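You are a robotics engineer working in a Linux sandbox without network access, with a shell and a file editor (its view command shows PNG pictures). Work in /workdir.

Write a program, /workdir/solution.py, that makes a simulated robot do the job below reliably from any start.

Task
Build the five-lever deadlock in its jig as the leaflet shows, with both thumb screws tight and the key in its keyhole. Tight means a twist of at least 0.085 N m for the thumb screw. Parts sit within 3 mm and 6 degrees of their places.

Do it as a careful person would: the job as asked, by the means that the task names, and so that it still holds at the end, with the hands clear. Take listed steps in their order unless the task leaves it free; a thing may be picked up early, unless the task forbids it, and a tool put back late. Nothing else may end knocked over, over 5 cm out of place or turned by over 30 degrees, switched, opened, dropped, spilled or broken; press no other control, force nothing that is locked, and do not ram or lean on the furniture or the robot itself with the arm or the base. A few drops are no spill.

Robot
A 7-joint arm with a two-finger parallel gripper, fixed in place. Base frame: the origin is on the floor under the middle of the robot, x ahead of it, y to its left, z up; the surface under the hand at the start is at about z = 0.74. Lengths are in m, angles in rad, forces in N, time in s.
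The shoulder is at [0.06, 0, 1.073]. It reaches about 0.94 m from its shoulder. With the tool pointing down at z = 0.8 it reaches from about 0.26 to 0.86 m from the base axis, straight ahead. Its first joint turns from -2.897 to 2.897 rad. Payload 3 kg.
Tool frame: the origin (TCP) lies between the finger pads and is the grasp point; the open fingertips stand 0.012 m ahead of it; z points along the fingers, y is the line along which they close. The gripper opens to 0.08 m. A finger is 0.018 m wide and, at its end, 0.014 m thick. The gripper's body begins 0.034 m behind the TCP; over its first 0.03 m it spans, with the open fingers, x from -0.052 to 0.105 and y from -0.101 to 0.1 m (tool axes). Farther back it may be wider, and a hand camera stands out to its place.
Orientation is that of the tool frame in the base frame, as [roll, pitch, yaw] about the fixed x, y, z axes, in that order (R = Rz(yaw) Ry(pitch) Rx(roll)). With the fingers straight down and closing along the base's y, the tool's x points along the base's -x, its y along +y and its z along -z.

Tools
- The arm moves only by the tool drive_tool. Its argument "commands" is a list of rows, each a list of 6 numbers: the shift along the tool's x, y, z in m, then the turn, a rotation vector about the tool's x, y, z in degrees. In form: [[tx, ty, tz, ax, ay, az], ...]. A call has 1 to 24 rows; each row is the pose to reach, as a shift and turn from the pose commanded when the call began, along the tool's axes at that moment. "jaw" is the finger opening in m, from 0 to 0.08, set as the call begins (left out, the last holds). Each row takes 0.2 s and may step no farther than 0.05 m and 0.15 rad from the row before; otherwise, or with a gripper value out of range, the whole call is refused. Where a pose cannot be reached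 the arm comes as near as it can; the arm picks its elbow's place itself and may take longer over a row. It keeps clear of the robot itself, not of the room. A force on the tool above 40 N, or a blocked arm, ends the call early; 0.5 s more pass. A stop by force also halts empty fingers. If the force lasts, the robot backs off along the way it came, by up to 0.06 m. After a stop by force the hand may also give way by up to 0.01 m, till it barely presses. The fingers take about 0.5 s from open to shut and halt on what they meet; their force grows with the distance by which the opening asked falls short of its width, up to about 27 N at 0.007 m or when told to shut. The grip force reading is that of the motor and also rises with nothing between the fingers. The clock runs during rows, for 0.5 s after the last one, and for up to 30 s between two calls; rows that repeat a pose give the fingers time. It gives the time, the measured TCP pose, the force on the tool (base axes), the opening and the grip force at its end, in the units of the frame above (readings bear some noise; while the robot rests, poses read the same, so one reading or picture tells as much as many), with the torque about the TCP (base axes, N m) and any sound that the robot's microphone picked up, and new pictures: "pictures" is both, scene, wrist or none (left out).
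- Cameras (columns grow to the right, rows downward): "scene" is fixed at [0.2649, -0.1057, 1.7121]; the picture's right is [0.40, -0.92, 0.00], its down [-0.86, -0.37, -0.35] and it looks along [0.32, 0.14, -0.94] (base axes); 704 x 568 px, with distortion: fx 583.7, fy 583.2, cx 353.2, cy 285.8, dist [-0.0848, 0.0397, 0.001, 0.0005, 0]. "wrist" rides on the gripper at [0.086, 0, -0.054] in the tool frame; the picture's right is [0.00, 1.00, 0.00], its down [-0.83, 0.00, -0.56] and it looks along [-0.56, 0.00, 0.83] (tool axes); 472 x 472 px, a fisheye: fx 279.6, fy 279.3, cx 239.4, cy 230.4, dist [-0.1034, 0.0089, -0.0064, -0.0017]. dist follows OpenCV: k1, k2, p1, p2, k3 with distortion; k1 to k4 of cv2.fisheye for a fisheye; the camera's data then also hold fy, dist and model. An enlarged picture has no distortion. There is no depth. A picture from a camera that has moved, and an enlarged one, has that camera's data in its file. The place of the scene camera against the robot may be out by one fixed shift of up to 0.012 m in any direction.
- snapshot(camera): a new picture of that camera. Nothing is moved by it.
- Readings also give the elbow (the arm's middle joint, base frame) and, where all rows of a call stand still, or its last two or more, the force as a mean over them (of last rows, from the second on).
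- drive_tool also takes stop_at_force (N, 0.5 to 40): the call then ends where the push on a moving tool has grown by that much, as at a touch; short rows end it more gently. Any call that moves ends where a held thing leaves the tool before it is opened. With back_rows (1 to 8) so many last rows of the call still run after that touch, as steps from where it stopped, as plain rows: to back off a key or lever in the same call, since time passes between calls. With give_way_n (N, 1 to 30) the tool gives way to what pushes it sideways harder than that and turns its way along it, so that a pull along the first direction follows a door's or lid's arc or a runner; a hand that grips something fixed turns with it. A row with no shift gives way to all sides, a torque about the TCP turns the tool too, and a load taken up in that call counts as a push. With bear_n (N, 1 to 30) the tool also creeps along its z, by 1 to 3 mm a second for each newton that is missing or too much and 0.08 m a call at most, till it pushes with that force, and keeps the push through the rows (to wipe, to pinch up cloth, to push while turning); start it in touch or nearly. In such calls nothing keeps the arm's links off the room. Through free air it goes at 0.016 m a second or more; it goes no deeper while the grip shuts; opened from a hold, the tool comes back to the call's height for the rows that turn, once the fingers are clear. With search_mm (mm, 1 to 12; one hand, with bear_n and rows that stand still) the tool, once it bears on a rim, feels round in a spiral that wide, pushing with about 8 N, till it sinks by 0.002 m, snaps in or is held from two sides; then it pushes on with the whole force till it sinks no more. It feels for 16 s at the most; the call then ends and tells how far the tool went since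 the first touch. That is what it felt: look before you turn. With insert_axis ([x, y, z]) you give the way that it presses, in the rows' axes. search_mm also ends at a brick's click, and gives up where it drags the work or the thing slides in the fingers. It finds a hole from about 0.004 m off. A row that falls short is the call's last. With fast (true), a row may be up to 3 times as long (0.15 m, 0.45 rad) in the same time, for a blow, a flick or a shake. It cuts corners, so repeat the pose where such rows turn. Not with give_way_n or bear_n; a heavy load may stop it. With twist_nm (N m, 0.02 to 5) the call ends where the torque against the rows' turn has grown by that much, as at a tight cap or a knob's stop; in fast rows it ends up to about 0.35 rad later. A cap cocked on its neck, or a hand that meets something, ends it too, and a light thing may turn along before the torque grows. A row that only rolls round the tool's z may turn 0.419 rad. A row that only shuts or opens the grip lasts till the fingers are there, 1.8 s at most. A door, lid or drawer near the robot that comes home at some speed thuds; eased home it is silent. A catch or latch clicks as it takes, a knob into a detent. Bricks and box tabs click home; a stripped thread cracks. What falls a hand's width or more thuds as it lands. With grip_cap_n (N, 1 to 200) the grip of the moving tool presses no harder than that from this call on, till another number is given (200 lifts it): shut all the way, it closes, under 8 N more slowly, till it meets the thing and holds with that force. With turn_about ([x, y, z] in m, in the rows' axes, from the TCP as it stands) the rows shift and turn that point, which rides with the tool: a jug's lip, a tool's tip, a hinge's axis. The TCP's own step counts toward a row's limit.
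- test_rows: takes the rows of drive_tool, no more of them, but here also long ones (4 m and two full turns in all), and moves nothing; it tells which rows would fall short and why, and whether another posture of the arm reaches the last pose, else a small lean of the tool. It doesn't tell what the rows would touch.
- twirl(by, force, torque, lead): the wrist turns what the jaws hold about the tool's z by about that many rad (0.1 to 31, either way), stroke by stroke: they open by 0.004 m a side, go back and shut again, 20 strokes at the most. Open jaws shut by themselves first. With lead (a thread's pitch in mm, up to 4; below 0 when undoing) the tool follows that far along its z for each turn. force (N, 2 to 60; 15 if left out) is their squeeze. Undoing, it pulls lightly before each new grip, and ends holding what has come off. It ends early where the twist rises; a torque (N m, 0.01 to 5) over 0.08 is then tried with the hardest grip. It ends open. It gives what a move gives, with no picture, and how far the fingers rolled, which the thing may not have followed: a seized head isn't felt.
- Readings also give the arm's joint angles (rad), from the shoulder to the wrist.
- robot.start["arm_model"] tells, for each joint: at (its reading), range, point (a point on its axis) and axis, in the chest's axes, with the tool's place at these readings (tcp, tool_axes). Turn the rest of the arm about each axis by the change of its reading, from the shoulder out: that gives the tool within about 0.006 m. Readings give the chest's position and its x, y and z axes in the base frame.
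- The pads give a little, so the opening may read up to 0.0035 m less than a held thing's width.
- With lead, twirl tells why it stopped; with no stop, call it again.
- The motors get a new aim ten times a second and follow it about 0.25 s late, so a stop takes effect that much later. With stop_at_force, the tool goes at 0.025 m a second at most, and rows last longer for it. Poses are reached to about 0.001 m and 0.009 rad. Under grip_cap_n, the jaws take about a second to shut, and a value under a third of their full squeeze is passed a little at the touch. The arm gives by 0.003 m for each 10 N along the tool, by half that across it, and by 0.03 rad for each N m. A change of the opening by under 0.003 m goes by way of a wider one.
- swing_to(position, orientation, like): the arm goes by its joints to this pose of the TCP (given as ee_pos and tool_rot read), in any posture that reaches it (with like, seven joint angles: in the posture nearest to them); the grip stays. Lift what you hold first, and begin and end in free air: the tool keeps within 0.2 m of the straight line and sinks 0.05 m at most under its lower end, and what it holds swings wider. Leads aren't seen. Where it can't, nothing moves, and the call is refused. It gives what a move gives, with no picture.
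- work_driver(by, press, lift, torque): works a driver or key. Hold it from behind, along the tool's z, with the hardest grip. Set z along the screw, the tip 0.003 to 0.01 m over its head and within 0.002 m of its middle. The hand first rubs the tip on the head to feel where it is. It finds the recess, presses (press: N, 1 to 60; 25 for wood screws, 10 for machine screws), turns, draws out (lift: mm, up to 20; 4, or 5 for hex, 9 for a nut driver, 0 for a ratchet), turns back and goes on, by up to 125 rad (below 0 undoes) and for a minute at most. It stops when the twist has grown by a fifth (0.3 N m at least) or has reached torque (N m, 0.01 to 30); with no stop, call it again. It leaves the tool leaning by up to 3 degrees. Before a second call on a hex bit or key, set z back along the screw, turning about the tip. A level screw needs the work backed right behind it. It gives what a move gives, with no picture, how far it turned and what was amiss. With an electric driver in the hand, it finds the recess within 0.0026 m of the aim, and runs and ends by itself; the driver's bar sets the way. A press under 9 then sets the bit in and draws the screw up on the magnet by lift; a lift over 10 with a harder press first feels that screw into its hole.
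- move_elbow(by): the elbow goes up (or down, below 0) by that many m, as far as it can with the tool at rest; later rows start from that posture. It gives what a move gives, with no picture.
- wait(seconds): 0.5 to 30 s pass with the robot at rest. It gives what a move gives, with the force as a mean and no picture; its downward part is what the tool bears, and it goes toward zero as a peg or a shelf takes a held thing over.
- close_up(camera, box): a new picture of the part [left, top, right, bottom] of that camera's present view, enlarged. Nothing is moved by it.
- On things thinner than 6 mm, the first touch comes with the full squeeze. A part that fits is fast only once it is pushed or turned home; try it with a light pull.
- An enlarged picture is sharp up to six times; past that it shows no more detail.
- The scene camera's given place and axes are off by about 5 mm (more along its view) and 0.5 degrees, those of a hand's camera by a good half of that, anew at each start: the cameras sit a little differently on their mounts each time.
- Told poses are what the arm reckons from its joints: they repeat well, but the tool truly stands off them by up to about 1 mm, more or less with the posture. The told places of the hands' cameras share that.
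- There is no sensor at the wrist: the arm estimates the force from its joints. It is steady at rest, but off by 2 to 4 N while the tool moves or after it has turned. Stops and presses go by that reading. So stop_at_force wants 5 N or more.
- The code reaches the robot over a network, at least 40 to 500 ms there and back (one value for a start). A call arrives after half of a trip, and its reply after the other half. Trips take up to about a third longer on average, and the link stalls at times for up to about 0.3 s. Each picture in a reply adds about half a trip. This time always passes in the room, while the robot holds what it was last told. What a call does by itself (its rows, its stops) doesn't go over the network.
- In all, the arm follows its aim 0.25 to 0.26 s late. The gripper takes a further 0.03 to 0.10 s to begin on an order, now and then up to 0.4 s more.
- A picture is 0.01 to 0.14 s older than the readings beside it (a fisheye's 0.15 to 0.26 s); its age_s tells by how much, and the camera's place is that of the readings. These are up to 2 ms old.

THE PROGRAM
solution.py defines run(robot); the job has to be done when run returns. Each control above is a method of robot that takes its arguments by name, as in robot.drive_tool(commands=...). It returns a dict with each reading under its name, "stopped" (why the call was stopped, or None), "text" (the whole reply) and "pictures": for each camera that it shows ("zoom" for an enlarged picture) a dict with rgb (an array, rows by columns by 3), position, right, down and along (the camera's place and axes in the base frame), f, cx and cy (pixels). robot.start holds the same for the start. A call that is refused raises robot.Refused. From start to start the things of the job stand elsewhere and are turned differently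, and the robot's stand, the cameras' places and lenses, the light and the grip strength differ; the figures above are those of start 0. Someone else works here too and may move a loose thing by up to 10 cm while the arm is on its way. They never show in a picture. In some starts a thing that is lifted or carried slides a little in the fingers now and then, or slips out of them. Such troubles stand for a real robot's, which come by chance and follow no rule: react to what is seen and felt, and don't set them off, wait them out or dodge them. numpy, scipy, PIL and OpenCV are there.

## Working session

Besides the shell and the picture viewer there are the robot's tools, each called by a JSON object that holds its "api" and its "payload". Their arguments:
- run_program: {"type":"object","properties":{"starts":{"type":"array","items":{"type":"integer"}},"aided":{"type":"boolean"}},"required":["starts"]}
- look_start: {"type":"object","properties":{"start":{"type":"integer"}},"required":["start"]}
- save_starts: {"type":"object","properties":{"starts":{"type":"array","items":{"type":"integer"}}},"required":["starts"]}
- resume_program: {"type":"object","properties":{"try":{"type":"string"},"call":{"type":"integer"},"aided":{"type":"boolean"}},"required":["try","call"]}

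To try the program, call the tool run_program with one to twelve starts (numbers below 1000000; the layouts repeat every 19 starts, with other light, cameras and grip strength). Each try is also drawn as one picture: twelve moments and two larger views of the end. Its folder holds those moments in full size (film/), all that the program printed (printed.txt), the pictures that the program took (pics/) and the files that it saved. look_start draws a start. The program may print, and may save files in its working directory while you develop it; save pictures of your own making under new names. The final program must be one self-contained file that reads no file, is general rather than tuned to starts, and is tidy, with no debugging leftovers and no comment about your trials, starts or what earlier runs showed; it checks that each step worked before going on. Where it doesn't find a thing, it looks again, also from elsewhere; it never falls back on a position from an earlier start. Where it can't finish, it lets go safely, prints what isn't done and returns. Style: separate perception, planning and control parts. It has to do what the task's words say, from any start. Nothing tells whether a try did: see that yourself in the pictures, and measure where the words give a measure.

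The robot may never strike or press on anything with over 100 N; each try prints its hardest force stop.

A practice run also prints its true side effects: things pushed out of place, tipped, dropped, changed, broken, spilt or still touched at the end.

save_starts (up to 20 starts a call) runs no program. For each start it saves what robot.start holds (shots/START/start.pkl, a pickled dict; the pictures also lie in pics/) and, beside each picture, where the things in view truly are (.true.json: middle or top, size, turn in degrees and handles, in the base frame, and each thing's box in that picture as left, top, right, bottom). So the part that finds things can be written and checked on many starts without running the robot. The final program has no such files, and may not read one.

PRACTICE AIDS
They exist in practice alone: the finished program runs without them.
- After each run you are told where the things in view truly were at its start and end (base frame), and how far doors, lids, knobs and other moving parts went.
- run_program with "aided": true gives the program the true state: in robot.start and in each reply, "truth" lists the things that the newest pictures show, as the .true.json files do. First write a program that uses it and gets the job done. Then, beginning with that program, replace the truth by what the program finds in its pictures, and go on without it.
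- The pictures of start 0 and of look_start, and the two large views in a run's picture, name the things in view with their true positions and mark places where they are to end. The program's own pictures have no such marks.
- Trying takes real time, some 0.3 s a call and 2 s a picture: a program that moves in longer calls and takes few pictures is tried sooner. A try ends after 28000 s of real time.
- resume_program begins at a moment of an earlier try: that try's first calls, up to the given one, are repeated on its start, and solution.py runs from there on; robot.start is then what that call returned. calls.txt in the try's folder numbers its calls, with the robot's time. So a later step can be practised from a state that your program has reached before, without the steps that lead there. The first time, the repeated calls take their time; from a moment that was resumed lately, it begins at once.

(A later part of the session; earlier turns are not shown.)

```bash
cd /workdir; cat src/b_shapes.py; cat src/e_control.py
```

```text
# =============================================================================
# Shapes
# =============================================================================

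ALONG_X = frame([[0, 0, 1], [1, 0, 0], [0, 1, 0]])    # outline in (y, z), drawn out along x
ALONG_Y = frame([[1, 0, 0], [0, 0, -1], [0, 1, 0]])   # outline in (x, z), drawn out along -y

# Places in the case, whose origin is the middle of its underside.
WALL_TOP, FLOOR_TOP, PIN_TOP = 21.0, 2.5, 26.0
PIVOT, DOWEL, KEYHOLE = (-26.0, 6.0), (41.0, 22.5), (0.0, -17.5)
SCREW_HOLES = (-41.0, 22.0), (41.0, -21.0)
TAIL_THICKNESS, LEVER_THICKNESS = 3.0, 2.4


def walls(half_length):
    """The outline of the walls of case or keep, with the bolt's gap toward +x."""
    inner = half_length - 2.5
    return np.array([(half_length, 16.7), *rectangle(-half_length, half_length, -30, 30, 2.6),
                     (half_length, -4.7), (inner, -4.7), *rectangle(-inner, inner, -27.5, 27.5)[::-1],
                     (inner, 16.7)])


def pin(x, y, diameter, foot, top, point):
    return rod(x, y, diameter, foot, top - 3.1, "steel"), rod(x, y, diameter, top - 3.1, top, "steel", top=point)


def lever(colour, belly, depth, neck):
    """belly: half lengths of the cut in the lever's side; neck: where the gate's two pockets join."""
    cut = [(26 - belly[0], -12), (26 - belly[1], 0.65 * depth - 12), (26, depth - 12),
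           (26 + belly[1], 0.65 * depth - 12), (26 + belly[0], -12)]
    spring = [(29.2, 12), (49.05, 14.95), (48.9, 16.2), (22, 12.45), (22, 12)]
    outline = [(50, 12), *spring, *LEVER_NOSE, *cut, (50, -12)]
    gate = [(25, -2.75), (30.5, -2.75), (30.5, neck - 1.95), (35.25, neck - 1.95), (35.25, -2.75), (40.75, -2.75),
            (40.75, 5.15), (35.25, 5.15), (35.25, neck + 1.95), (30.5, neck + 1.95), (30.5, 5.15), (25, 5.15)]
    return Shape(Prism(outline, 0, LEVER_THICKNESS, "brass", [circle(0, 0, 6.35), gate]),
                 Prism(rectangle(5.5, 20, -10, 10, 2.2), LEVER_THICKNESS, LEVER_THICKNESS + 0.1, colour),
                 spacing=0.7)


LEVER_NOSE = [(6, 12), *circle(0, 0, 16, 12)[4:9], (6, -12)]
LEVERS = {"red": lever("red", (7.85, 5.3), 2.7, 1.02), "white": lever("white", (4.0, 1.6), 0.8, -0.4),
          "blue": lever("blue", (10.85, 6.2), 4.45, 2.4), "black": lever("black", (6.2, 4.6), 1.8, 0.31),
          "green": lever("green", (9.3, 5.8), 3.5, 1.68)}
SPACER = Shape(Prism([(50, 12), *LEVER_NOSE, (50, -12)], 0, LEVER_THICKNESS, "steel",
                     [circle(0, 0, 6.4), circle(38, 0, 5.4)]), spacing=0.7)
CASE = Shape(Prism(rectangle(-50, 50, -30, 30, 2.6), 0, FLOOR_TOP, "black", [circle(*KEYHOLE, 7.2)]),
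             Prism(walls(50), FLOOR_TOP, WALL_TOP, "black"),
             *[rod(x, y, 10, FLOOR_TOP, 20.8, "black", bore=5.4) for x, y in SCREW_HOLES],
             *pin(*PIVOT, 5.6, FLOOR_TOP, PIN_TOP, 3), *pin(*DOWEL, 5.6, FLOOR_TOP, PIN_TOP, 3))
KEEP = Shape(Prism(rectangle(-11, 11, -30, 30, 2.6), 0, FLOOR_TOP, "black"),
             Prism(walls(11) * (-1, 1), FLOOR_TOP, WALL_TOP, "black"))
BOLT = Shape(Prism([(15, 10), *rectangle(-50, 50, -10, 10, 1.5)[3:9], (-21.5, -10), (-20, -6), (-12, -6),
                    (-10.4, -10), (15, -10)], 0, TAIL_THICKNESS, "brass", [rectangle(-45.25, -34, -3.25, 3.25)]),
             block(15, 50, -10, 10, 0, 15.5, "brass"), *pin(-4, 0, 4, TAIL_THICKNESS, 17.6, 2))
COVER = Shape(Prism(rectangle(-50, 50, -30, 30, 2.5), 0, 2, "steel",
                    [*[circle(x, y, 5.8) for x, y in SCREW_HOLES], circle(*PIVOT, 6.4), circle(*DOWEL, 6.4),
                     [*np.roll(circle(*KEYHOLE, 7), 4, 0)[:21], (-1.9, -26.9), (1.9, -26.9)]]))
SCREW = Shape(rod(0, 0, 3.3, 0, 0.9, "brass", top=5), rod(0, 0, 5, 0.9, 11, "brass"),
              rod(0, 0, 14, 11, 21, "brass"), spacing=0.5)
KEY = Shape(rod(0, 0, 6, 0, 48, "chrome"), rod(0, 0, 8.8, 25, 27.6, "chrome"),
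            block(-1.4, 1.4, -8.5, 0, 2.3, 18.3, "chrome"),
            Prism(circle(0, 60, 26, 32), -2, 2, "chrome", [circle(0, 60, 13)], pose=ALONG_X), spacing=0.7)
LOOKALIKES = {*LEVERS.values()}, {CASE, KEEP}

# The work station. Its origin is where the case sits in the jig; x points to the keep, y to the leaflet.
BENCH_HEIGHT = 740.0
BENCH_TOP, TRAY_TOP, RAIL_TOP, REST_TOP = -10.0, -2.0, 5.0, 8.0
TRAY_SPANS, TRAY_FRONT, REST_HALF_WIDTH = ((-247.5, -84.5), (113.0, 276.0)), -86.0, 5.35
KEY_HOLDER = (239.0, 130.0)
SCREW_HOLDERS = (143.7, 127.0), (185.7, 127.0)
LEVER_RESTS = list(product((155.6, 231.6), (-42, 20, 82)))
RAILS = [block(*bounds, 0, RAIL_TOP) for bounds in ((-54, 82, 31, 34), (-54, 82, -34, -31), (-54, -51, -31, 31),
                                                    (79, 82, -31, 31), (51, 55, -31, -7), (51, 55, 19, 31))]
JIG = Shape(block(-68.7, 96.7, -51.8, 51.8, BENCH_TOP, 0, "slate"), block(-17.07, 45.07, 38.4, 47.5, 0.3, 0.4, "white"),
            *[rod(x, y, 7.1, 0, 0.3, "steel") for x in (-62.1, 90.1) for y in (-45, 45)], *RAILS)
TRAYS = Shape(*[block(*span, TRAY_FRONT, 150, BENCH_TOP, TRAY_TOP, "wood") for span in TRAY_SPANS],
              block(-221.5, -146, 88.5, 117.5, TRAY_TOP, REST_TOP, "black"),
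              *[block(x - 20, x + 20, y - REST_HALF_WIDTH, y + REST_HALF_WIDTH, TRAY_TOP, REST_TOP, "black")
                for x, y in LEVER_RESTS],
              *[rod(x, y, 13, TRAY_TOP, 9.6, "black", bore=6) for x, y in SCREW_HOLDERS],
              Prism(rectangle(230, 248, 115, 139), TRAY_TOP, 18, "black", [rectangle(235, 243, 120, 134)]),
              spacing=3)
STATION = Shape(*JIG.prisms[:2], *TRAYS.prisms[:2], spacing=3)
BENCH = Shape(block(-800, 800, -350, 500, -90, BENCH_TOP))
TENT = np.array([(0, 0), (192, 0), (150, 262)])
LEAFLET = Shape(Prism(TENT, -210, 210, "paper", pose=ALONG_X), spacing=8)
NEIGHBOURS = Shape(block(-600, -284, -62, 105, BENCH_TOP, 0), block(-600, -305, -45, 70, 0, 35),
                   block(-420, -355, 45, 67, 0, 66),
                   block(308, 600, -225, -65, BENCH_TOP, 18), block(390, 600, -225, -65, 0, 43),
                   Prism(TENT + (190, BENCH_TOP), -750, -310, "plain", pose=ALONG_X),
                   Prism(TENT + (28, BENCH_TOP), 340.5, 750, "plain", pose=ALONG_X))

# The hand, in the tool frame.
FINGERTIP, PAD_HALF_WIDTH = 12.0, 8.8
PALM = Shape(Prism([(-20, -36), (20, -36), (32, -95), (32, -130), (-32, -130), (-32, -95)], -101, 101, "plain",
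                   pose=ALONG_Y))
HAND = Shape(*PALM.prisms, block(-52, -20, -17, 17, -80, -34), block(66, 105, -15, 15, -80, -37),
             block(20, 80, -6, 6, -102, -62), rod(0, 0, 92, -180, -100, "plain"), rod(0, 0, 116, -320, -180, "plain"),
             spacing=3)
WRIST = Shape(rod(0, 0, 120, -60, 60, "plain"), spacing=6)
OPEN_PADS = Shape(*[block(-8.77, 8.77, *sorted((side * inner, side * outer)), top, end, material) for side in (1, -1)
                    for inner, outer, top, end, material in ((41, 42, -5.9, 9.45, "plain"),
                                                             (42, 49.8, -5.9, 9.45, "black"),
                                                             (48.5, 54.5, -7, -5.9, "plain"))], spacing=0.3)


@lru_cache(maxsize=16)
def fingers(gap):
    pad = np.array([(0, FINGERTIP), (14.5, FINGERTIP), (14.5, -6), (0, -6)])
    shank = np.array([(8, 1), (14.5, 1), (27, -20), (27, -36), (14, -36)])
    return Shape(*[Prism((profile + (gap / 2, 0)) * (side, 1), -half, half, "plain", pose=ALONG_X)
                   for profile, half in ((pad, PAD_HALF_WIDTH), (shank, 10)) for side in (1, -1)], spacing=0.8)


@dataclass(eq=False)
class Pinch:
    """A way to hold a part: the pads close along axis on point, and their tips reach depth below it.

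    tilts turn the hand about that axis, skews put one finger lower than the other.
    Only a final pinch leaves room to put the part in the lock. On straight edges a pad's corner is hold enough.
    """

    point: tuple
    axis: np.ndarray
    width: float
    depth: float
    tilts: tuple = (0,)
    skews: tuple = (0,)
    final: bool = True
    straight: bool = False


@dataclass(eq=False)
class Part:
    """A part of the lock. attitudes are the ways it usually lies about, tumbles those after a fall.

    seat is its pose in the built lock. It meets its guides by entry above that, and may be let go by fall above it.
    """

    name: str
    shape: Shape
    seat: np.ndarray
    entry: float
    fall: float
    attitudes: list
    tumbles: list
    pinches: list

    @property
    def round(self):
        return self.shape is SCREW


def turns(axis, *degrees):
    return [turn(axis, d) for d in degrees]


def tilts(most, step):
    return tuple(range(-most, most + 1, step))


def plate(name, shape, layer):
    height = FLOOR_TOP + TAIL_THICKNESS + layer * LEVER_THICKNESS
    return Part(
        name, shape, shift(*PIVOT, height), PIN_TOP - height, PIN_TOP - 1.4 - height,
        turns(EX, 0, 35, -35), turns(EY, 30, -30) + turns(EX, 75, -75, *[180] * (shape is not SPACER)),
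        [*[Pinch((x, 0, 1.2), EY, 24, depth, tilts(24, 4)) for depth in (2.7, 1.5) for x in (13, 10)],
         *[Pinch((21, 0, 1.2), EX, 58, depth, ANY_TILT, final=False) for depth in (7, 5, 3, 1.5)],
         *[Pinch((21, y / 2, 1.2), unit((58, y, 0)), 59.2, depth, ANY_TILT, final=False)
           for depth in (4, 1.5) for y in (-12, 12)],
         *[Pinch((21, y, 1.2), turn(EZ, yaw)[:3, 0], 58.4, depth, tilts(180, 15), final=False)
           for depth in (4, 1.5) for side in (1, -1)
           for y, yaw in side * np.array([(5, 0), (1, 12), (4.5, 25), (7, 23), (3, 31)])],
         *[Pinch((10, 0, 1.2), EY, 24, depth, ANY_TILT, final=False) for depth in (7, 5, 1.5)],
         *[Pinch((x, 0, 1.2), EY, 24, 1.5, tilts(40, 5), tilts(30, 5), False) for x in (13, 42)],
         Pinch((21, 0, 1.2), EX, 58, 1.5, tilts(40, 5), tilts(15, 3), False),
         *[Pinch((x, 0, 1.2), EY, 24, 1.7, tuple(range(150, 211, 3)), final=False, straight=True) for x in (12, 44)]])


ANY_TILT = tilts(180, 5)
UPRIGHT = turns(EX, 0)
LOCK_CASE = Part(
    "lock case", CASE, shift(), RAIL_TOP, 2, UPRIGHT, turns(EX, 25, -25),
    [Pinch((x, 0, 15), EY, 60, 7, tilts(30, 10)) for x in (0, 18, -18)])
BOLT_KEEP = Part(
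    "bolt keep", KEEP, shift(67), RAIL_TOP, 2, UPRIGHT, turns(EY, 45, -45, 90, -90, 180),
    [Pinch((0, 0, 15), EY, 60, 7, tilts(30, 10)), Pinch((0, 0, 10.5), EY, 60, 5, ANY_TILT, final=False),
     Pinch((0, -17, 15), EX, 22, 7, tilts(30, 10), final=False)])
DEAD_BOLT = Part(
    "dead bolt", BOLT, shift(16, PIVOT[1], FLOOR_TOP), PIN_TOP - FLOOR_TOP, 12.5,
    turns(EX, 0, 35, -35), turns(EX, 90, -90, 180),
    [Pinch((39.5, 0, 13), EY, 20, 3, tilts(10, 5)),
     *[Pinch((x, 0, 8), axis, width, 2, tilts(180, 10), tilts(20, 10), False)
       for axis, width in ((EY, 20), (EZ, 15.5)) for x in (24, 40)],
     *[Pinch((-4, 0, 11), axis[:3, 0], 4, 4, tilts(40, 10), final=False) for axis in turns(EZ, *range(0, 180, 15))]])
STACK = [plate(f"{colour} lever", shape, layer) for layer, (colour, shape) in enumerate(LEVERS.items())]
SPACER_PLATE = plate("spacer plate", SPACER, len(STACK))
COVER_PLATE = Part(
    "cover plate", COVER, shift(z=WALL_TOP), PIN_TOP - WALL_TOP, 3.4, UPRIGHT, turns(EX, 25, -25),
    [*[Pinch((x, 0, 1), EY, 60, depth, tilts(15, 5)) for depth in (2.6, 3.2, 1.3) for x in (0, 12, -12)],
     *[Pinch((x, 0, 1), EY, 60, depth, tilts(45, 5), tilts(8, 2), False)
       for x in (0, 20, -20, 40, -40) for depth in (4.5, 3, 1.3)]])
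THUMB_SCREWS = [Part(
    f"thumb screw {k + 1}", SCREW, shift(*hole, WALL_TOP - 9), 11, 8.5, turns(EX, 0, 90, 180), [],
    [Pinch((0, 0, 17), EY, 14, 5), *[Pinch((0, 0, 18.5), EY, 14, depth, ANY_TILT) for depth in (6.3, 5, 4)],
     Pinch((0, 0, 14), EY, 14, 5, ANY_TILT, final=False)])
    for k, hole in enumerate(SCREW_HOLES)]
LEVER_KEY = Part(
    "key", KEY, shift(*KEYHOLE), WALL_TOP + 2, 3, UPRIGHT, turns(EY, 90, -90),
    [Pinch((0, 0, 64), EX, 4, 8, tilts(20, 5)), *[Pinch((0, 0, 60), EY, 26, depth, ANY_TILT) for depth in (5, 3)]])

LEAFLET_ORDER = [LOCK_CASE, BOLT_KEEP, DEAD_BOLT, *STACK, SPACER_PLATE, COVER_PLATE, *THUMB_SCREWS, LEVER_KEY]
EASIEST_TO_SEE_FIRST = [LOCK_CASE, COVER_PLATE, *STACK[::2], *STACK[1::2], DEAD_BOLT, SPACER_PLATE, BOLT_KEEP,
                        *THUMB_SCREWS, LEVER_KEY]


# =============================================================================
# Control
# =============================================================================


class Bump(Mishap):
    """The arm was stopped by a force."""


class Arm:
    """Moves the tool. pose is where it was measured, aim where the last command should bring it in free air."""

    ROWS_PER_CALL = 20
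    LEARNING = np.array([0.5, 0.5, 0.5, 0.2, 0.2, 0.2])    # the share of a miss that the next move makes up for
    TOUCH = 1.3                                            # a larger miss than this means that the tool is held up
    FIRM = 6.0                                             # and with this one it pushes with about 12 N
    GENTLE_SQUEEZE, FULL_SQUEEZE = 7, 200                  # caps on the grip's force, in N

    def __init__(self, robot):
        self.robot, self.shut = robot, False
        self._note(robot.start)
        chest = frame(np.array(robot.start["chest axes"]).T, 1000 * np.array(robot.start["chest position"]))
        self.kinematics = Kinematics(robot.start["arm_model"], chest, self.pose)

    def _note(self, reply, aim=None):
        rotation = Rotation.from_euler("xyz", reply["tool_rot"]).as_matrix()
        self.pose = frame(rotation, 1000 * np.array(reply["ee_pos"]))
        self.force, self.joints = np.array(reply["contact_force"]), np.array(reply["joint angles"])
        self.gap = 1000 * reply["finger_gap"]
        self.aim = self.pose if aim is None or reply["stopped"] else aim
        miss = step_between(self.aim, self.pose)
        self.held_up = miss[2] > self.TOUCH
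        if not self.held_up:
            self.aim = nudged(self.aim, self.LEARNING * miss)
        return reply

    def _call(self, control, aim=None, **arguments):
        try:
            return self._note(control(**arguments), aim)
        except self.robot.Refused as refusal:
            raise Mishap(str(refusal)) from None

    def drive(self, poses, rest=1, gap=None, **options):
        """One row for each pose, then some at rest."""
        poses = [*poses, *[poses[-1]] * rest]
        if gap is not None:
            options["jaw"], self.shut = float(np.clip(gap, 0, 80)) / 1000, gap == 0
        for first in range(0, len(poses), self.ROWS_PER_CALL):
            batch = poses[first:first + self.ROWS_PER_CALL]
            steps = [step_between(np.eye(4), inverse(self.aim) @ pose) for pose in batch]
            rows = [[*(step[:3] / 1000).tolist(), *np.degrees(step[3:]).tolist()] for step in steps]
            stopped = self._call(self.robot.drive_tool, batch[-1], commands=rows, **options)["stopped"]
            if stopped:
                raise (Bump if "force" in stopped else Mishap)(stopped)
            if max(separation(self.pose, batch[-1])) > 15:
                self.aim = self.pose
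                raise Mishap("the arm has fallen short")

    def move(self, *corners, stride=35.0, **options):
        legs = zip((self.aim, *corners), corners)
        self.drive([pose for start, end in legs for pose in line(start, end, stride, 7.5)], **options)

    def ease_to(self, target, stride=2.5):
        """Goes there step by step; False if something holds the tool up on the way."""
        for pose in line(self.aim, target, stride, 5):
            try:
                self.drive([pose])
            except Bump:
                return False
            if self.held_up:
                return False
        return True

    def feel_way_to(self, target):
        """Lowers the tool; where a slope holds it up, it goes the way that the slope pushes it."""
        free = self.force
        for _ in range(3):
            arrived = self.ease_to(target, 2)
            push = (self.force - free) * (1, 1, 0)
            if arrived or np.linalg.norm(push) < 3 or self.pose[2, 3] < target[2, 3] + 1:
                return
            aside = shift(*0.6 * unit(push))
            target = aside @ target
            self.drive([aside @ self.pose])

    def push_along(self, path):
        """Goes through these poses till something resists firmly, then takes the push off."""
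        for pose in path:
            self.drive([pose])
            self.aim = pose
            if separation(self.pose, pose)[0] > self.FIRM:
                break
        self.drive([shift(*2 * unit(path[0][:3, 3] - path[-1][:3, 3])) @ self.pose])

    def settle(self, target, tolerance=0.35, tries=5):
        """Makes up for what friction has left undone of a move."""
        for _ in range(tries):
            if separation(self.pose, target)[0] < tolerance or not self.ease_to(target):
                break

    def relax(self):
        """Takes the push off whatever holds the tool up."""
        if self.held_up:
            self.drive([self.pose])

    def set_gap(self, gap, squeeze=FULL_SQUEEZE):
        self.drive([self.aim], rest=3, gap=gap, grip_cap_n=squeeze)

    def roll(self, tool, start, end, gap):
        """Sets the gap, then rolls round the z axis of this pose from one angle to another."""
        angles = np.linspace(start, end, int(abs(end - start) / 21) + 2)
        self.drive([self.aim] * 3 + [tool @ turn(EZ, d) for d in angles], gap=gap)

    def centre_wrist(self):
        self.roll(self.aim, 0, -np.degrees(self.joints[6]) - WRIST_MIDDLE, None)

    def straighten_elbow(self):
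        joints = self.kinematics.solve(self.aim)
        if joints is not None:
            angles = Rotation.from_matrix(self.aim[:3, :3]).as_euler("xyz")
            self._call(self.robot.swing_to, position=(self.aim[:3, 3] / 1000).tolist(), orientation=angles.tolist(),
                       like=joints.tolist())

    def twirl(self, most_turns, torque, lead):
        """Turns what stands between the fingers. Gives how many turns they made, and whether the torque was met."""
        reply = self._call(self.robot.twirl, by=2 * np.pi * most_turns, force=20, torque=torque, lead=lead)
        return reply["fingers rolled"] / (2 * np.pi), "torque asked for" in (reply["stopped"] or "")


class Cameras:
    """Takes enlarged pictures and turns them into views. mount is the hand camera's pose in the tool frame."""

    def __init__(self, robot, arm):
        self.robot, self.arm = robot, arm
        self.lenses = robot.start["pictures"]
        self.mount = inverse(arm.pose) @ camera_pose(self.lenses["wrist"])
        self.bench_colour = 1.0

    def _enlarge(self, camera, box):
        height, width = self.lenses[camera]["rgb"].shape[:2]
        box = np.clip(np.round(box), [0, 0, 40, 40], [width - 41, height - 41, width - 1, height - 1])
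        return self.robot.close_up(camera=camera, box=box.astype(int).tolist())["pictures"]["zoom"]

    def overview(self):
        picture = self._enlarge("scene", [0, 0, np.inf, np.inf])
        return View(picture, camera_pose(picture), bench_colour(picture["rgb"]))

    def look(self, point, radius):
        """What the hand camera shows within radius of the point."""
        lens = self.lenses["wrist"]
        matrix = np.array([[lens["f"], 0, lens["cx"]], [0, lens["fy"], lens["cy"]], [0, 0, 1]])
        rim = apply(inverse(self.arm.pose @ self.mount), point) + radius * np.array([EX, -EX, EY, -EY])
        pixels = cv2.fisheye.projectPoints(rim[None], np.zeros(3), np.zeros(3), matrix, np.array(lens["dist"]))[0][0]
        picture = self._enlarge("wrist", [*pixels.min(0), *pixels.max(0)])
        tool = self.arm.pose
        hand = Thing(fingers(round(self.arm.gap)), tool), Thing(PALM, tool)
        return View(picture, tool @ self.mount, self.bench_colour, tool, hand)

    def look_at_pads(self):
        views = [self.look(apply(self.arm.pose, (0, y, 3)), 22) for y in (-46, 46)]
        for view in views:
            view.hand = ()
        return views
```

```bash
cd /workdir; cat src/f_job.py
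```

```text
# =============================================================================
# The job
# =============================================================================


class Displaced(Mishap):
    """What has been built is not seen where it should be."""


class Scout:
    """Moves the hand about the station to look, and keeps the world up to date."""

    CERTAIN = 0.55   # the quality of a sighting that ends a search
    FOUND = 0.42     # the least that is believed after a close look
    LIKELY = 0.3     # the least that is worth a close look

    def __init__(self, arm, cameras, world):
        self.arm, self.cameras, self.world = arm, cameras, world

    def travel(self, tool, gap=None, load=None, without=()):
        corners = plan_route(self.world, self.arm.aim, tool, gap or self.arm.gap, load, without)
        self.arm.move(*corners, gap=gap, rest=2, stride=25 if load else 40)

    def stand_back(self):
        self.travel(tool_pose(self.world.place(0, -80, 260), self.world.facing), gap=80)

    def tend_elbow(self):
        if abs(self.arm.joints[2]) > 0.5:
            self.stand_back()
            if abs(self.arm.joints[2]) > 0.3:
                self.arm.straighten_elbow()

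    def find_station(self):
        """By the scene camera; the arm steps aside if it hides too much."""
        arm = self.arm
        high = raised(arm.pose, max(BENCH_HEIGHT + 360 - arm.pose[2, 3], 0))
        arm.move(high, gap=80)
        for aside in (0, 35, 70, 35, 0, -35, -70):
            arm.move(turn(EZ, aside) @ high)
            self.world.station = find_station(self.cameras.overview())
            if self.world.station is not None:
                self.world.leaflet = Thing(LEAFLET, self.world.station @ shift(0, 170, BENCH_TOP))
                arm.move(turn(EZ, aside / 2) @ high, high, tool_pose(self.world.place(0, -40, 350), self.world.facing))
                return
        raise Trouble("the jig cannot be found")

    def calibrate(self):
        """Finds the jig exactly, and how the hand camera and the fingers truly sit on the wrist."""
        world, cameras = self.world, self.cameras
        for turned in (0, -20, 20):
            self.tend_elbow()
            self.travel(viewpoint(world.place(15, 0), world.facing + turned, cameras.mount, 300, 15))
            cameras.bench_colour = bench_colour(cameras.look(world.place(15, 0), 220).rgb)
            offset = find_pads(cameras.look_at_pads())
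            if offset is not None:
                cameras.mount = shift(*-offset) @ cameras.mount
            view = cameras.look(world.place(15, 0), 125)
            world.station = find_jig(view, world.station)
            middle, views = world.place(15, 0), []
            for yaw in (-90, 0, 160, 90):
                self.travel(viewpoint(middle, heading(middle) + yaw + turned / 2, cameras.mount, 210, 22))
                views.append(cameras.look(middle, 100))
            jig, correction = calibrate(world.station, views)
            NOTE("jig", jig, views, self)
            if jig.edges > 0.55 and jig.faces > 0.7:
                cameras.mount = cameras.mount @ correction
                offset = find_pads(cameras.look_at_pads())
                NOTE(f"offset {offset} z {jig.pose[2, 3]:.1f}")
                if offset is not None and np.linalg.norm(offset * (1, 1, 0.3)) < 1.5:
                    world.station, cameras.mount = raised(jig.pose, offset[2]), shift(z=-offset[2]) @ cameras.mount
                    return
        raise Trouble("the hand camera cannot make out the jig")

    def seek(self, part, views, plane, half_size, tumbled):
        """Searches a level rectangle. A part that has tumbled may also lie on top of others."""
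        world, found = self.world, []
        for uncovered in ([], [other for other in world.sightings if other.shape is not part.shape])[:1 + tumbled]:
            chart = Chart(views, plane, half_size, world.cutouts(*uncovered))
            if part is LEVER_KEY:
                holder = world.station @ shift(*KEY_HOLDER, TRAY_TOP)
                found.append(fit(KEY, holder, chart.views_of(holder[:3, 3], 40), world.scenery(),
                                 slack((2, 2, 1), (2, 2, 5)), 4))
                if found[-1].quality > 0.4:
                    break
            found.append(search(part, chart, world.scenery(), tumbled=tumbled))
            NOTE(("survey " if len(views) > 2 else "around ") + part.name, found[-1], chart.views_of(found[-1].middle, 30)[:2], self)
            if found[-1].quality > self.CERTAIN:
                break
        return best_of(found)

    def survey(self, tumbled=False):
        """Looks for all loose parts from high up, first for those that lie as usual."""
        world, views = self.world, []
        for x in (-200, 0, 200):
            self.travel(tool_pose(world.place(0.8 * x, 0, 330), world.facing), gap=80)
            views += [self.cameras.look(world.place(x, y), 135) for y in (-190, 0, 190)]
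        world.leaflet = find_leaflet(views, world.station) or world.leaflet
        world.sightings = {part: world.sightings[part] for part in world.built}
        rounds = [(False, self.CERTAIN), (True, self.LIKELY)] if tumbled else [(False, self.LIKELY)]
        for (tumbles, least), part in product(rounds, EASIEST_TO_SEE_FIRST):
            if part not in world.sightings:
                found = self.seek(part, views, world.station @ shift(z=-4), (350, 300), tumbles)
                if found.quality > least:
                    world.sightings[part] = found

    def views_of(self, point, radius, turned=0, distance=175):
        tools = plan_views(self.world, point, self.cameras.mount, turned, distance)
        views = []
        for tool in sorted(tools, key=lambda tool: separation(self.arm.pose, tool)[1]):
            self.travel(tool, gap=80)
            views.append(self.cameras.look(point, radius))
        return views

    def inspect(self, part, turned=0):
        """A close look from two sides at where the part is thought to be."""
        world, last = self.world, self.world.sightings[part]
        views = self.views_of(last.middle, part.shape.radius + 14, turned)
        if not views:
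            return None
        chart = Chart(views, shift(*last.middle[:2], last.bottom), [part.shape.radius + 25] * 2)
        found = search(part, chart, world.scenery(part), world.likely_poses(part))
        found = fit(part.shape, found.pose, views, world.scenery(part), slack((2, 2, 2), (4, 4, 4)), 2)
        NOTE("inspect " + part.name, found, views, self)
        if found.tilt < 2.5 and part is not LEVER_KEY:
            found = found.levelled()
        return found if found.quality * above_ground(found, world.scenery(), views[0]) > self.FOUND else None

    def look_around(self, part):
        """Searches within a hand's span of where the part was last seen."""
        world = self.world
        middle = np.r_[world.sightings.pop(part).middle[:2], world.station[2, 3] - 4]
        views = self.views_of(middle, part.shape.radius + 105, distance=290)
        found = views and self.seek(part, views, shift(*middle), [part.shape.radius + 115] * 2, tumbled=True)
        if found and found.quality > self.LIKELY:
            world.sightings[part] = found

    def locate(self, part):
        """Finds the part exactly, searching ever more widely if it is not where it was."""
        for widening, turned in enumerate((0, 30, -30, 60)):
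            if widening == 1 and part in self.world.sightings:
                self.look_around(part)
            elif widening:
                self.survey(tumbled=widening > 1)
            found = part in self.world.sightings and self.inspect(part, turned)
            if found:
                self.world.sightings[part] = found
                return
        raise Trouble(f"the {part.name} cannot be found")


class Fitter:
    """Handles the parts. While one is in the fingers, held is that part in the tool frame."""

    CLEARLY_SEEN = 0.35    # the share of a part's edges that a single view has to bear out

    def __init__(self, arm, cameras, world, travel):
        self.arm, self.cameras, self.world, self.travel = arm, cameras, world, travel
        self.transfer = self.held = None
        self.refusals = Counter()

    def check_hold(self):
        """Sees how the part sits in the fingers; gives how far it has slid since the last look."""
        part, before = self.transfer.part, self.held
        view = self.cameras.look(apply(self.arm.pose, before.middle), part.shape.radius + 8)
        found = find_in_hand(before, view, self.world.scenery(part))
        NOTE("in hand " + part.name, Sighting(part.shape, view.tool @ found.pose, found.edges, found.faces), [view], self, view.tool @ before.pose, view.tool)
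        if found.edges < self.CLEARLY_SEEN:
            raise Mishap(f"the {part.name} does not sit in the fingers as it should")
        self.held = found
        return np.linalg.norm(found.pose[:3, 3] - before.pose[:3, 3])

    def pick(self, transfer):
        arm, world, part = self.arm, self.world, transfer.part
        seen, up = world.sightings[part], approach(transfer.source @ transfer.grip)
        world.tried_grips.append(transfer.source @ transfer.grip)
        self.travel(shift(*30 * up) @ transfer.source @ transfer.grip, gap=transfer.opening)
        view = self.cameras.look(seen.middle, part.shape.radius + 8)
        now = fit(part.shape, seen.pose, [view], world.scenery(part), slack((2, 2, 0.1), (0.1, 0.1, 2)), 4)
        NOTE("hover " + part.name, now, [view], self, seen.pose, view.tool)
        if now.edges < self.CLEARLY_SEEN or np.linalg.norm(now.middle - seen.middle) > 3:
            raise Mishap(f"the {part.name} is no longer where it was")
        source = shift(*now.middle - seen.middle) @ transfer.source
        tool = source @ transfer.grip
        arm.move(shift(*20 * up) @ tool, rest=0)
        if arm.ease_to(shift(*3 * up) @ tool, 4) and arm.ease_to(tool, 1.2):
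            arm.settle(tool, 0.6, tries=2)
        if separation(arm.pose, tool)[0] > 2:
            raise Mishap(f"the fingers cannot get at the {part.name}")
        arm.relax()
        self.transfer, self.held = transfer, Thing(part.shape, inverse(arm.pose) @ source)
        for squeeze in (arm.GENTLE_SQUEEZE, arm.FULL_SQUEEZE):
            with suppress(Bump):
                arm.set_gap(0, squeeze)
            NOTE("gripped", None, [], self, tool)
            if abs(arm.gap - transfer.pinch.width + 0.8) > 2.8:
                self.let_go(source)
                raise Mishap(f"the fingers have missed the {part.name}")
        self.try_lightly(up)
        arm.move(shift(*20 * up) @ arm.aim, stride=6, rest=2)
        self.check_hold()

    def try_lightly(self, up):
        """Begins the lift with a light pull, and lets go of a part that does not come along."""
        arm, part, start = self.arm, self.transfer.part, self.arm.pose
        arm.move(shift(*6 * up) @ start, stride=3.5)
        if separation(arm.pose, start)[0] < 1.8:
            self.refusals[part] += 1
            arm.aim = shift(*6 * up) @ start
            arm.move(start)
            self.let_go(self.transfer.source)
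            raise (Mishap if self.refusals[part] < 3 else Trouble)(f"the {part.name} is stuck fast")

    def let_go(self, pose):
        """Opens the fingers and draws them back. The part is expected to come to rest at pose."""
        arm, transfer = self.arm, self.transfer
        self.world.sightings[transfer.part] = Sighting(transfer.part.shape, pose)
        self.transfer = self.held = None
        arm.relax()
        arm.set_gap(max(transfer.release_gap, arm.gap + 6))
        arm.move(shift(*25 * approach(arm.aim)) @ arm.aim, stride=8, rest=0)

    def set_down(self, tool):
        """Carries the part to this tool pose, or till it rests on something above it, and lets go."""
        self.travel(raised(tool, 20), load=self.held, without=[self.transfer.part])
        self.arm.ease_to(tool)
        self.let_go(self.arm.pose @ self.held.pose)

    def set_aside(self, transfer):
        self.pick(transfer)
        tool = transfer.goal @ inverse(self.held.pose)
        self.set_down(raised(tool, self.least_fall(tool, transfer.fall + 3) - 0.5))

    def least_fall(self, tool, longest):
        world, part = self.world, self.transfer.part
        fall = least_fall(world, tool, self.transfer.release_gap, world.obstacles(part), longest, world.AMPLE)
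        if fall is None:
            raise Mishap(f"the {part.name} sits too awkwardly in the fingers")
        return fall

    def line_up(self):
        """The tool pose that seats the held part, by a picture from here of what it goes into."""
        world, part = self.world, self.transfer.part
        base = world.base_of(part)
        view = self.cameras.look(base.middle, base.shape.radius + 5)
        others = [thing for thing in world.cutouts(part) if thing is not base]
        others.append(Thing(part.shape, view.tool @ self.held.pose))
        seen = fit(base.shape, base.pose, [view], others, slack((1.5, 1.5, 0.3), (0.1, 0.1, 0.4)), 3)
        NOTE("base", seen, [view], self, base.pose, view.tool)
        if seen.edges < 0.7 * self.CLEARLY_SEEN:
            raise Displaced(f"the place for the {part.name} is not where it was")
        return seen.pose @ inverse(base.pose) @ self.transfer.goal @ inverse(self.held.pose)

    def insert(self, transfer):
        arm, part = self.arm, transfer.part
        self.pick(transfer)
        self.travel(raised(transfer.goal, part.entry + 8) @ inverse(self.held.pose), load=self.held, without=[part])
        self.check_hold()
        for nudge in (0, 0, 0.7, -0.7, 1.4, -1.4):
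            tool = self.line_up()
            tool = shift(*nudge * unit(np.cross(tool[:3, 1], EZ))) @ tool
            fall = min(self.least_fall(tool, part.fall + 1.5), part.fall + 0.3)
            arm.ease_to(raised(tool, part.entry + 4), 4)
            arm.ease_to(raised(tool, part.entry + 1))
            arm.settle(raised(tool, part.entry + 1))
            NOTE("above", None, [], self, tool)
            arm.feel_way_to(raised(tool, fall))
            NOTE(f"down {fall:.1f} {arm.held_up}", None, [], self, tool)
            height = arm.pose[2, 3] - tool[2, 3]
            arm.relax()
            slid = self.check_hold()
            if height < part.fall + 0.7 and (slid < 1.2 or part.entry - height > 6 + slid):
                self.let_go(transfer.goal)
                return
            arm.move(raised(arm.aim, part.entry + 8 - height), stride=5, rest=2)
            self.check_hold()
        raise Mishap(f"the {part.name} does not go in")

    def push(self, push):
        arm = self.arm
        self.travel(raised(push.path[0], 20), gap=1)
        arm.ease_to(push.path[0], 4)
        if separation(arm.pose, push.path[0])[0] > 3:
            raise Mishap(f"the fingers cannot get at the {push.part.name}")
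        arm.push_along(push.path)
        self.world.sightings[push.part] = Sighting(push.part.shape, push.goal)
        arm.move(raised(arm.aim, 30), stride=8, rest=0)

    def recover(self):
        """After a mishap: a part still held goes back to where it came from, and the hand draws off."""
        arm, transfer = self.arm, self.transfer
        if transfer and arm.gap < 0.3 * transfer.pinch.width - 1:
            fallen = arm.pose @ self.held.pose
            self.world.sightings[transfer.part] = Sighting(transfer.part.shape, raised(fallen, transfer.source[2, 3] - fallen[2, 3]))
            self.transfer = self.held = None
        if not self.transfer:
            if arm.shut:
                arm.set_gap(arm.gap + 6)
            arm.move(shift(*25 * approach(arm.aim)) @ arm.aim, stride=8)
        elif separation(arm.pose, transfer.source @ transfer.grip)[0] < 8:
            self.let_go(transfer.source)
        else:
            self.set_down(raised(transfer.source @ transfer.grip, 0.5))


class Screwer:
    """Turns a thumb screw that stands in its hole."""

    PITCH = 0.8
    TORQUE = 0.12    # N m, safely above the 0.085 that counts as tight
    RUN_UP = 1.2     # the wrist feels the seat only if the screw comes to it running freely, so it starts that high

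    def __init__(self, arm, world, travel):
        self.arm, self.world, self.travel = arm, world, travel

    def strokes(self, tool, descent):
        """Turns the screw under the tool as far as takes it down by descent, or up if that is below zero."""
        arm, degrees = self.arm, 360 * abs(descent) / self.PITCH
        count = int(degrees / STROKE) + 1
        forth, back = (0, SCREW_GAP) if descent > 0 else (SCREW_GAP, 0)
        for _ in range(count):
            arm.settle(tool, 0.7)
            arm.roll(tool, 0, degrees / count, forth)
            arm.roll(tool, degrees / count, 0, back)
        arm.set_gap(SCREW_GAP)

    def tighten(self, screw, height):
        """Turns the screw down from that height above its seat. True if the torque was felt.

        Should that have been a false stop, the last strokes go the rest of the way, till the fingers slip.
        """
        arm, tool = self.arm, plan_twirl(self.world, screw)
        self.travel(raised(tool, 18), gap=SCREW_GAP)
        if not arm.ease_to(tool, 4):
            raise Mishap(f"the fingers cannot get at the {screw.name}")
        self.strokes(tool, height - self.RUN_UP)
        turns, felt = arm.twirl(3, self.TORQUE, self.PITCH)
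        NOTE(f"twirl h{height:.2f} {turns * self.PITCH:.2f} {felt}", None, [], self, tool)
        arm.move(raised(arm.aim, 12), gap=SCREW_GAP, stride=6, rest=0)
        arm.centre_wrist()
        arm.move(raised(tool, 12))
        if arm.ease_to(tool, 4):
            self.strokes(tool, max(self.RUN_UP - turns * self.PITCH, 0) + 0.3)
        arm.move(raised(tool, 25), stride=8, rest=0)
        return felt


class Job:
    TRIES = 24

    def __init__(self, robot):
        self.arm = Arm(robot)
        self.cameras, self.world = Cameras(robot, self.arm), World(self.arm.kinematics)
        self.scout = Scout(self.arm, self.cameras, self.world)
        self.fitter = Fitter(self.arm, self.cameras, self.world, self.scout.travel)
        self.screwer = Screwer(self.arm, self.world, self.scout.travel)
        self.torque_felt, self.presses = {screw: [] for screw in THUMB_SCREWS}, Counter()

    def plan(self, part):
        """The next step toward seating the part: it goes in, or it or a thing in its way is set aside."""
        world = self.world
        if part in (*STACK, SPACER_PLATE) and world.hangs_on_pivot(part) and self.presses[part] < 3:
            self.presses[part] += 1
            return self.fitter.push, plan_press(world, part)
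        transfer = plan_insertion(world, part, world.sightings[part].pose)
        if is_free(transfer):
            return self.fitter.insert, transfer
        for _ in range(3):
            mover = transfer.blockers[0] if transfer else part
            if mover is not part:
                self.scout.locate(mover)
            transfer = ParkingPlanner(world, mover, world.sightings[mover].pose).best(mover is part)
            if not transfer or is_free(transfer):
                break
        strained = is_free(transfer) and transfer.cost > 40 and is_far(world.sightings[mover])
        drag = (strained or not is_free(transfer)) and plan_drag(world, mover)
        if drag:
            return self.fitter.push, drag
        if is_free(transfer):
            return self.fitter.set_aside, transfer
        raise Mishap(f"the hand cannot get at the {mover.name}")

    def advance_screw(self, screw):
        """The same for a screw that stands in its hole."""
        world, felt = self.world, self.torque_felt[screw]
        down = bool(felt) and world.is_seated(screw)
        if down and (felt[-1] or len(felt) >= 3):
            return True
        felt.append(self.screwer.tighten(screw, 0.4 if down else world.offset(screw)[2]))
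        world.sightings[screw] = Sighting(SCREW, world.seat(screw))
        return False

    def advance(self, part):
        """Looks at the part and takes the step that it needs; True once it needs none."""
        self.scout.tend_elbow()
        self.scout.locate(part)
        if part.round and self.world.is_seated(part, part.fall):
            return self.advance_screw(part)
        if not self.world.is_seated(part):
            action, plan = self.plan(part)
            action(plan)
        elif part is DEAD_BOLT and self.world.offset(part)[0] < -0.6:
            self.fitter.push(plan_throw(self.world))
        else:
            return True
        return False

    def mount(self, part):
        for _ in range(self.TRIES):
            try:
                if self.advance(part):
                    NOTE("seat " + part.name, self.world.sightings[part], [], self, self.world.seat(part), self.world.station)
                    self.world.built.append(part)
                    return
            except Mishap as mishap:
                NOTE(f"MISHAP {mishap}")
                self.make_safe()
                if isinstance(mishap, Displaced) and BOLT_KEEP in self.world.built:
                    self.restore(COVER_PLATE if COVER_PLATE in self.world.built else LOCK_CASE)
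        raise Trouble(f"the {part.name} will not go in")

    def restore(self, part):
        """Looks at a part again that has been built, and puts it back if it has left its seat."""
        world = self.world
        contents = [other for other in world.built if part is LOCK_CASE and other not in (LOCK_CASE, BOLT_KEEP)]
        world.built = [other for other in world.built if other not in (part, *contents)]
        for other in contents:
            del world.sightings[other]
        self.mount(part)
        world.built += contents
        world.sightings.update({other: Sighting(other.shape, world.seat(other)) for other in contents})

    def make_safe(self):
        for _ in range(3):
            with suppress(Mishap):
                self.fitter.recover()
                return
        raise Trouble("the hand cannot be got free")

    def build(self):
        self.scout.find_station()
        self.scout.calibrate()
        self.scout.survey()
        for part in LEAFLET_ORDER:
            self.mount(part)
        self.scout.stand_back()

    def give_up(self, reason):
        print(f"Stopped: {reason}.")
        if self.world.station is not None:
            with suppress(Trouble, Mishap):
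                self.make_safe()
                self.scout.stand_back()

    def report(self):
        missing = [part.name for part in LEAFLET_ORDER if part not in self.world.built]
        print(f"Not fitted: {', '.join(missing)}." if missing else "The lock is built.")
        for screw, felt in self.torque_felt.items():
            if screw in self.world.built and not felt[-1]:
                print(f"The {screw.name} is down and turned as hard as the fingers can, but its torque was not felt.")


def run(robot):
    job = Job(robot)
    try:
        job.build()
    except (Trouble, Mishap) as reason:
        job.give_up(reason)
    job.report()
```

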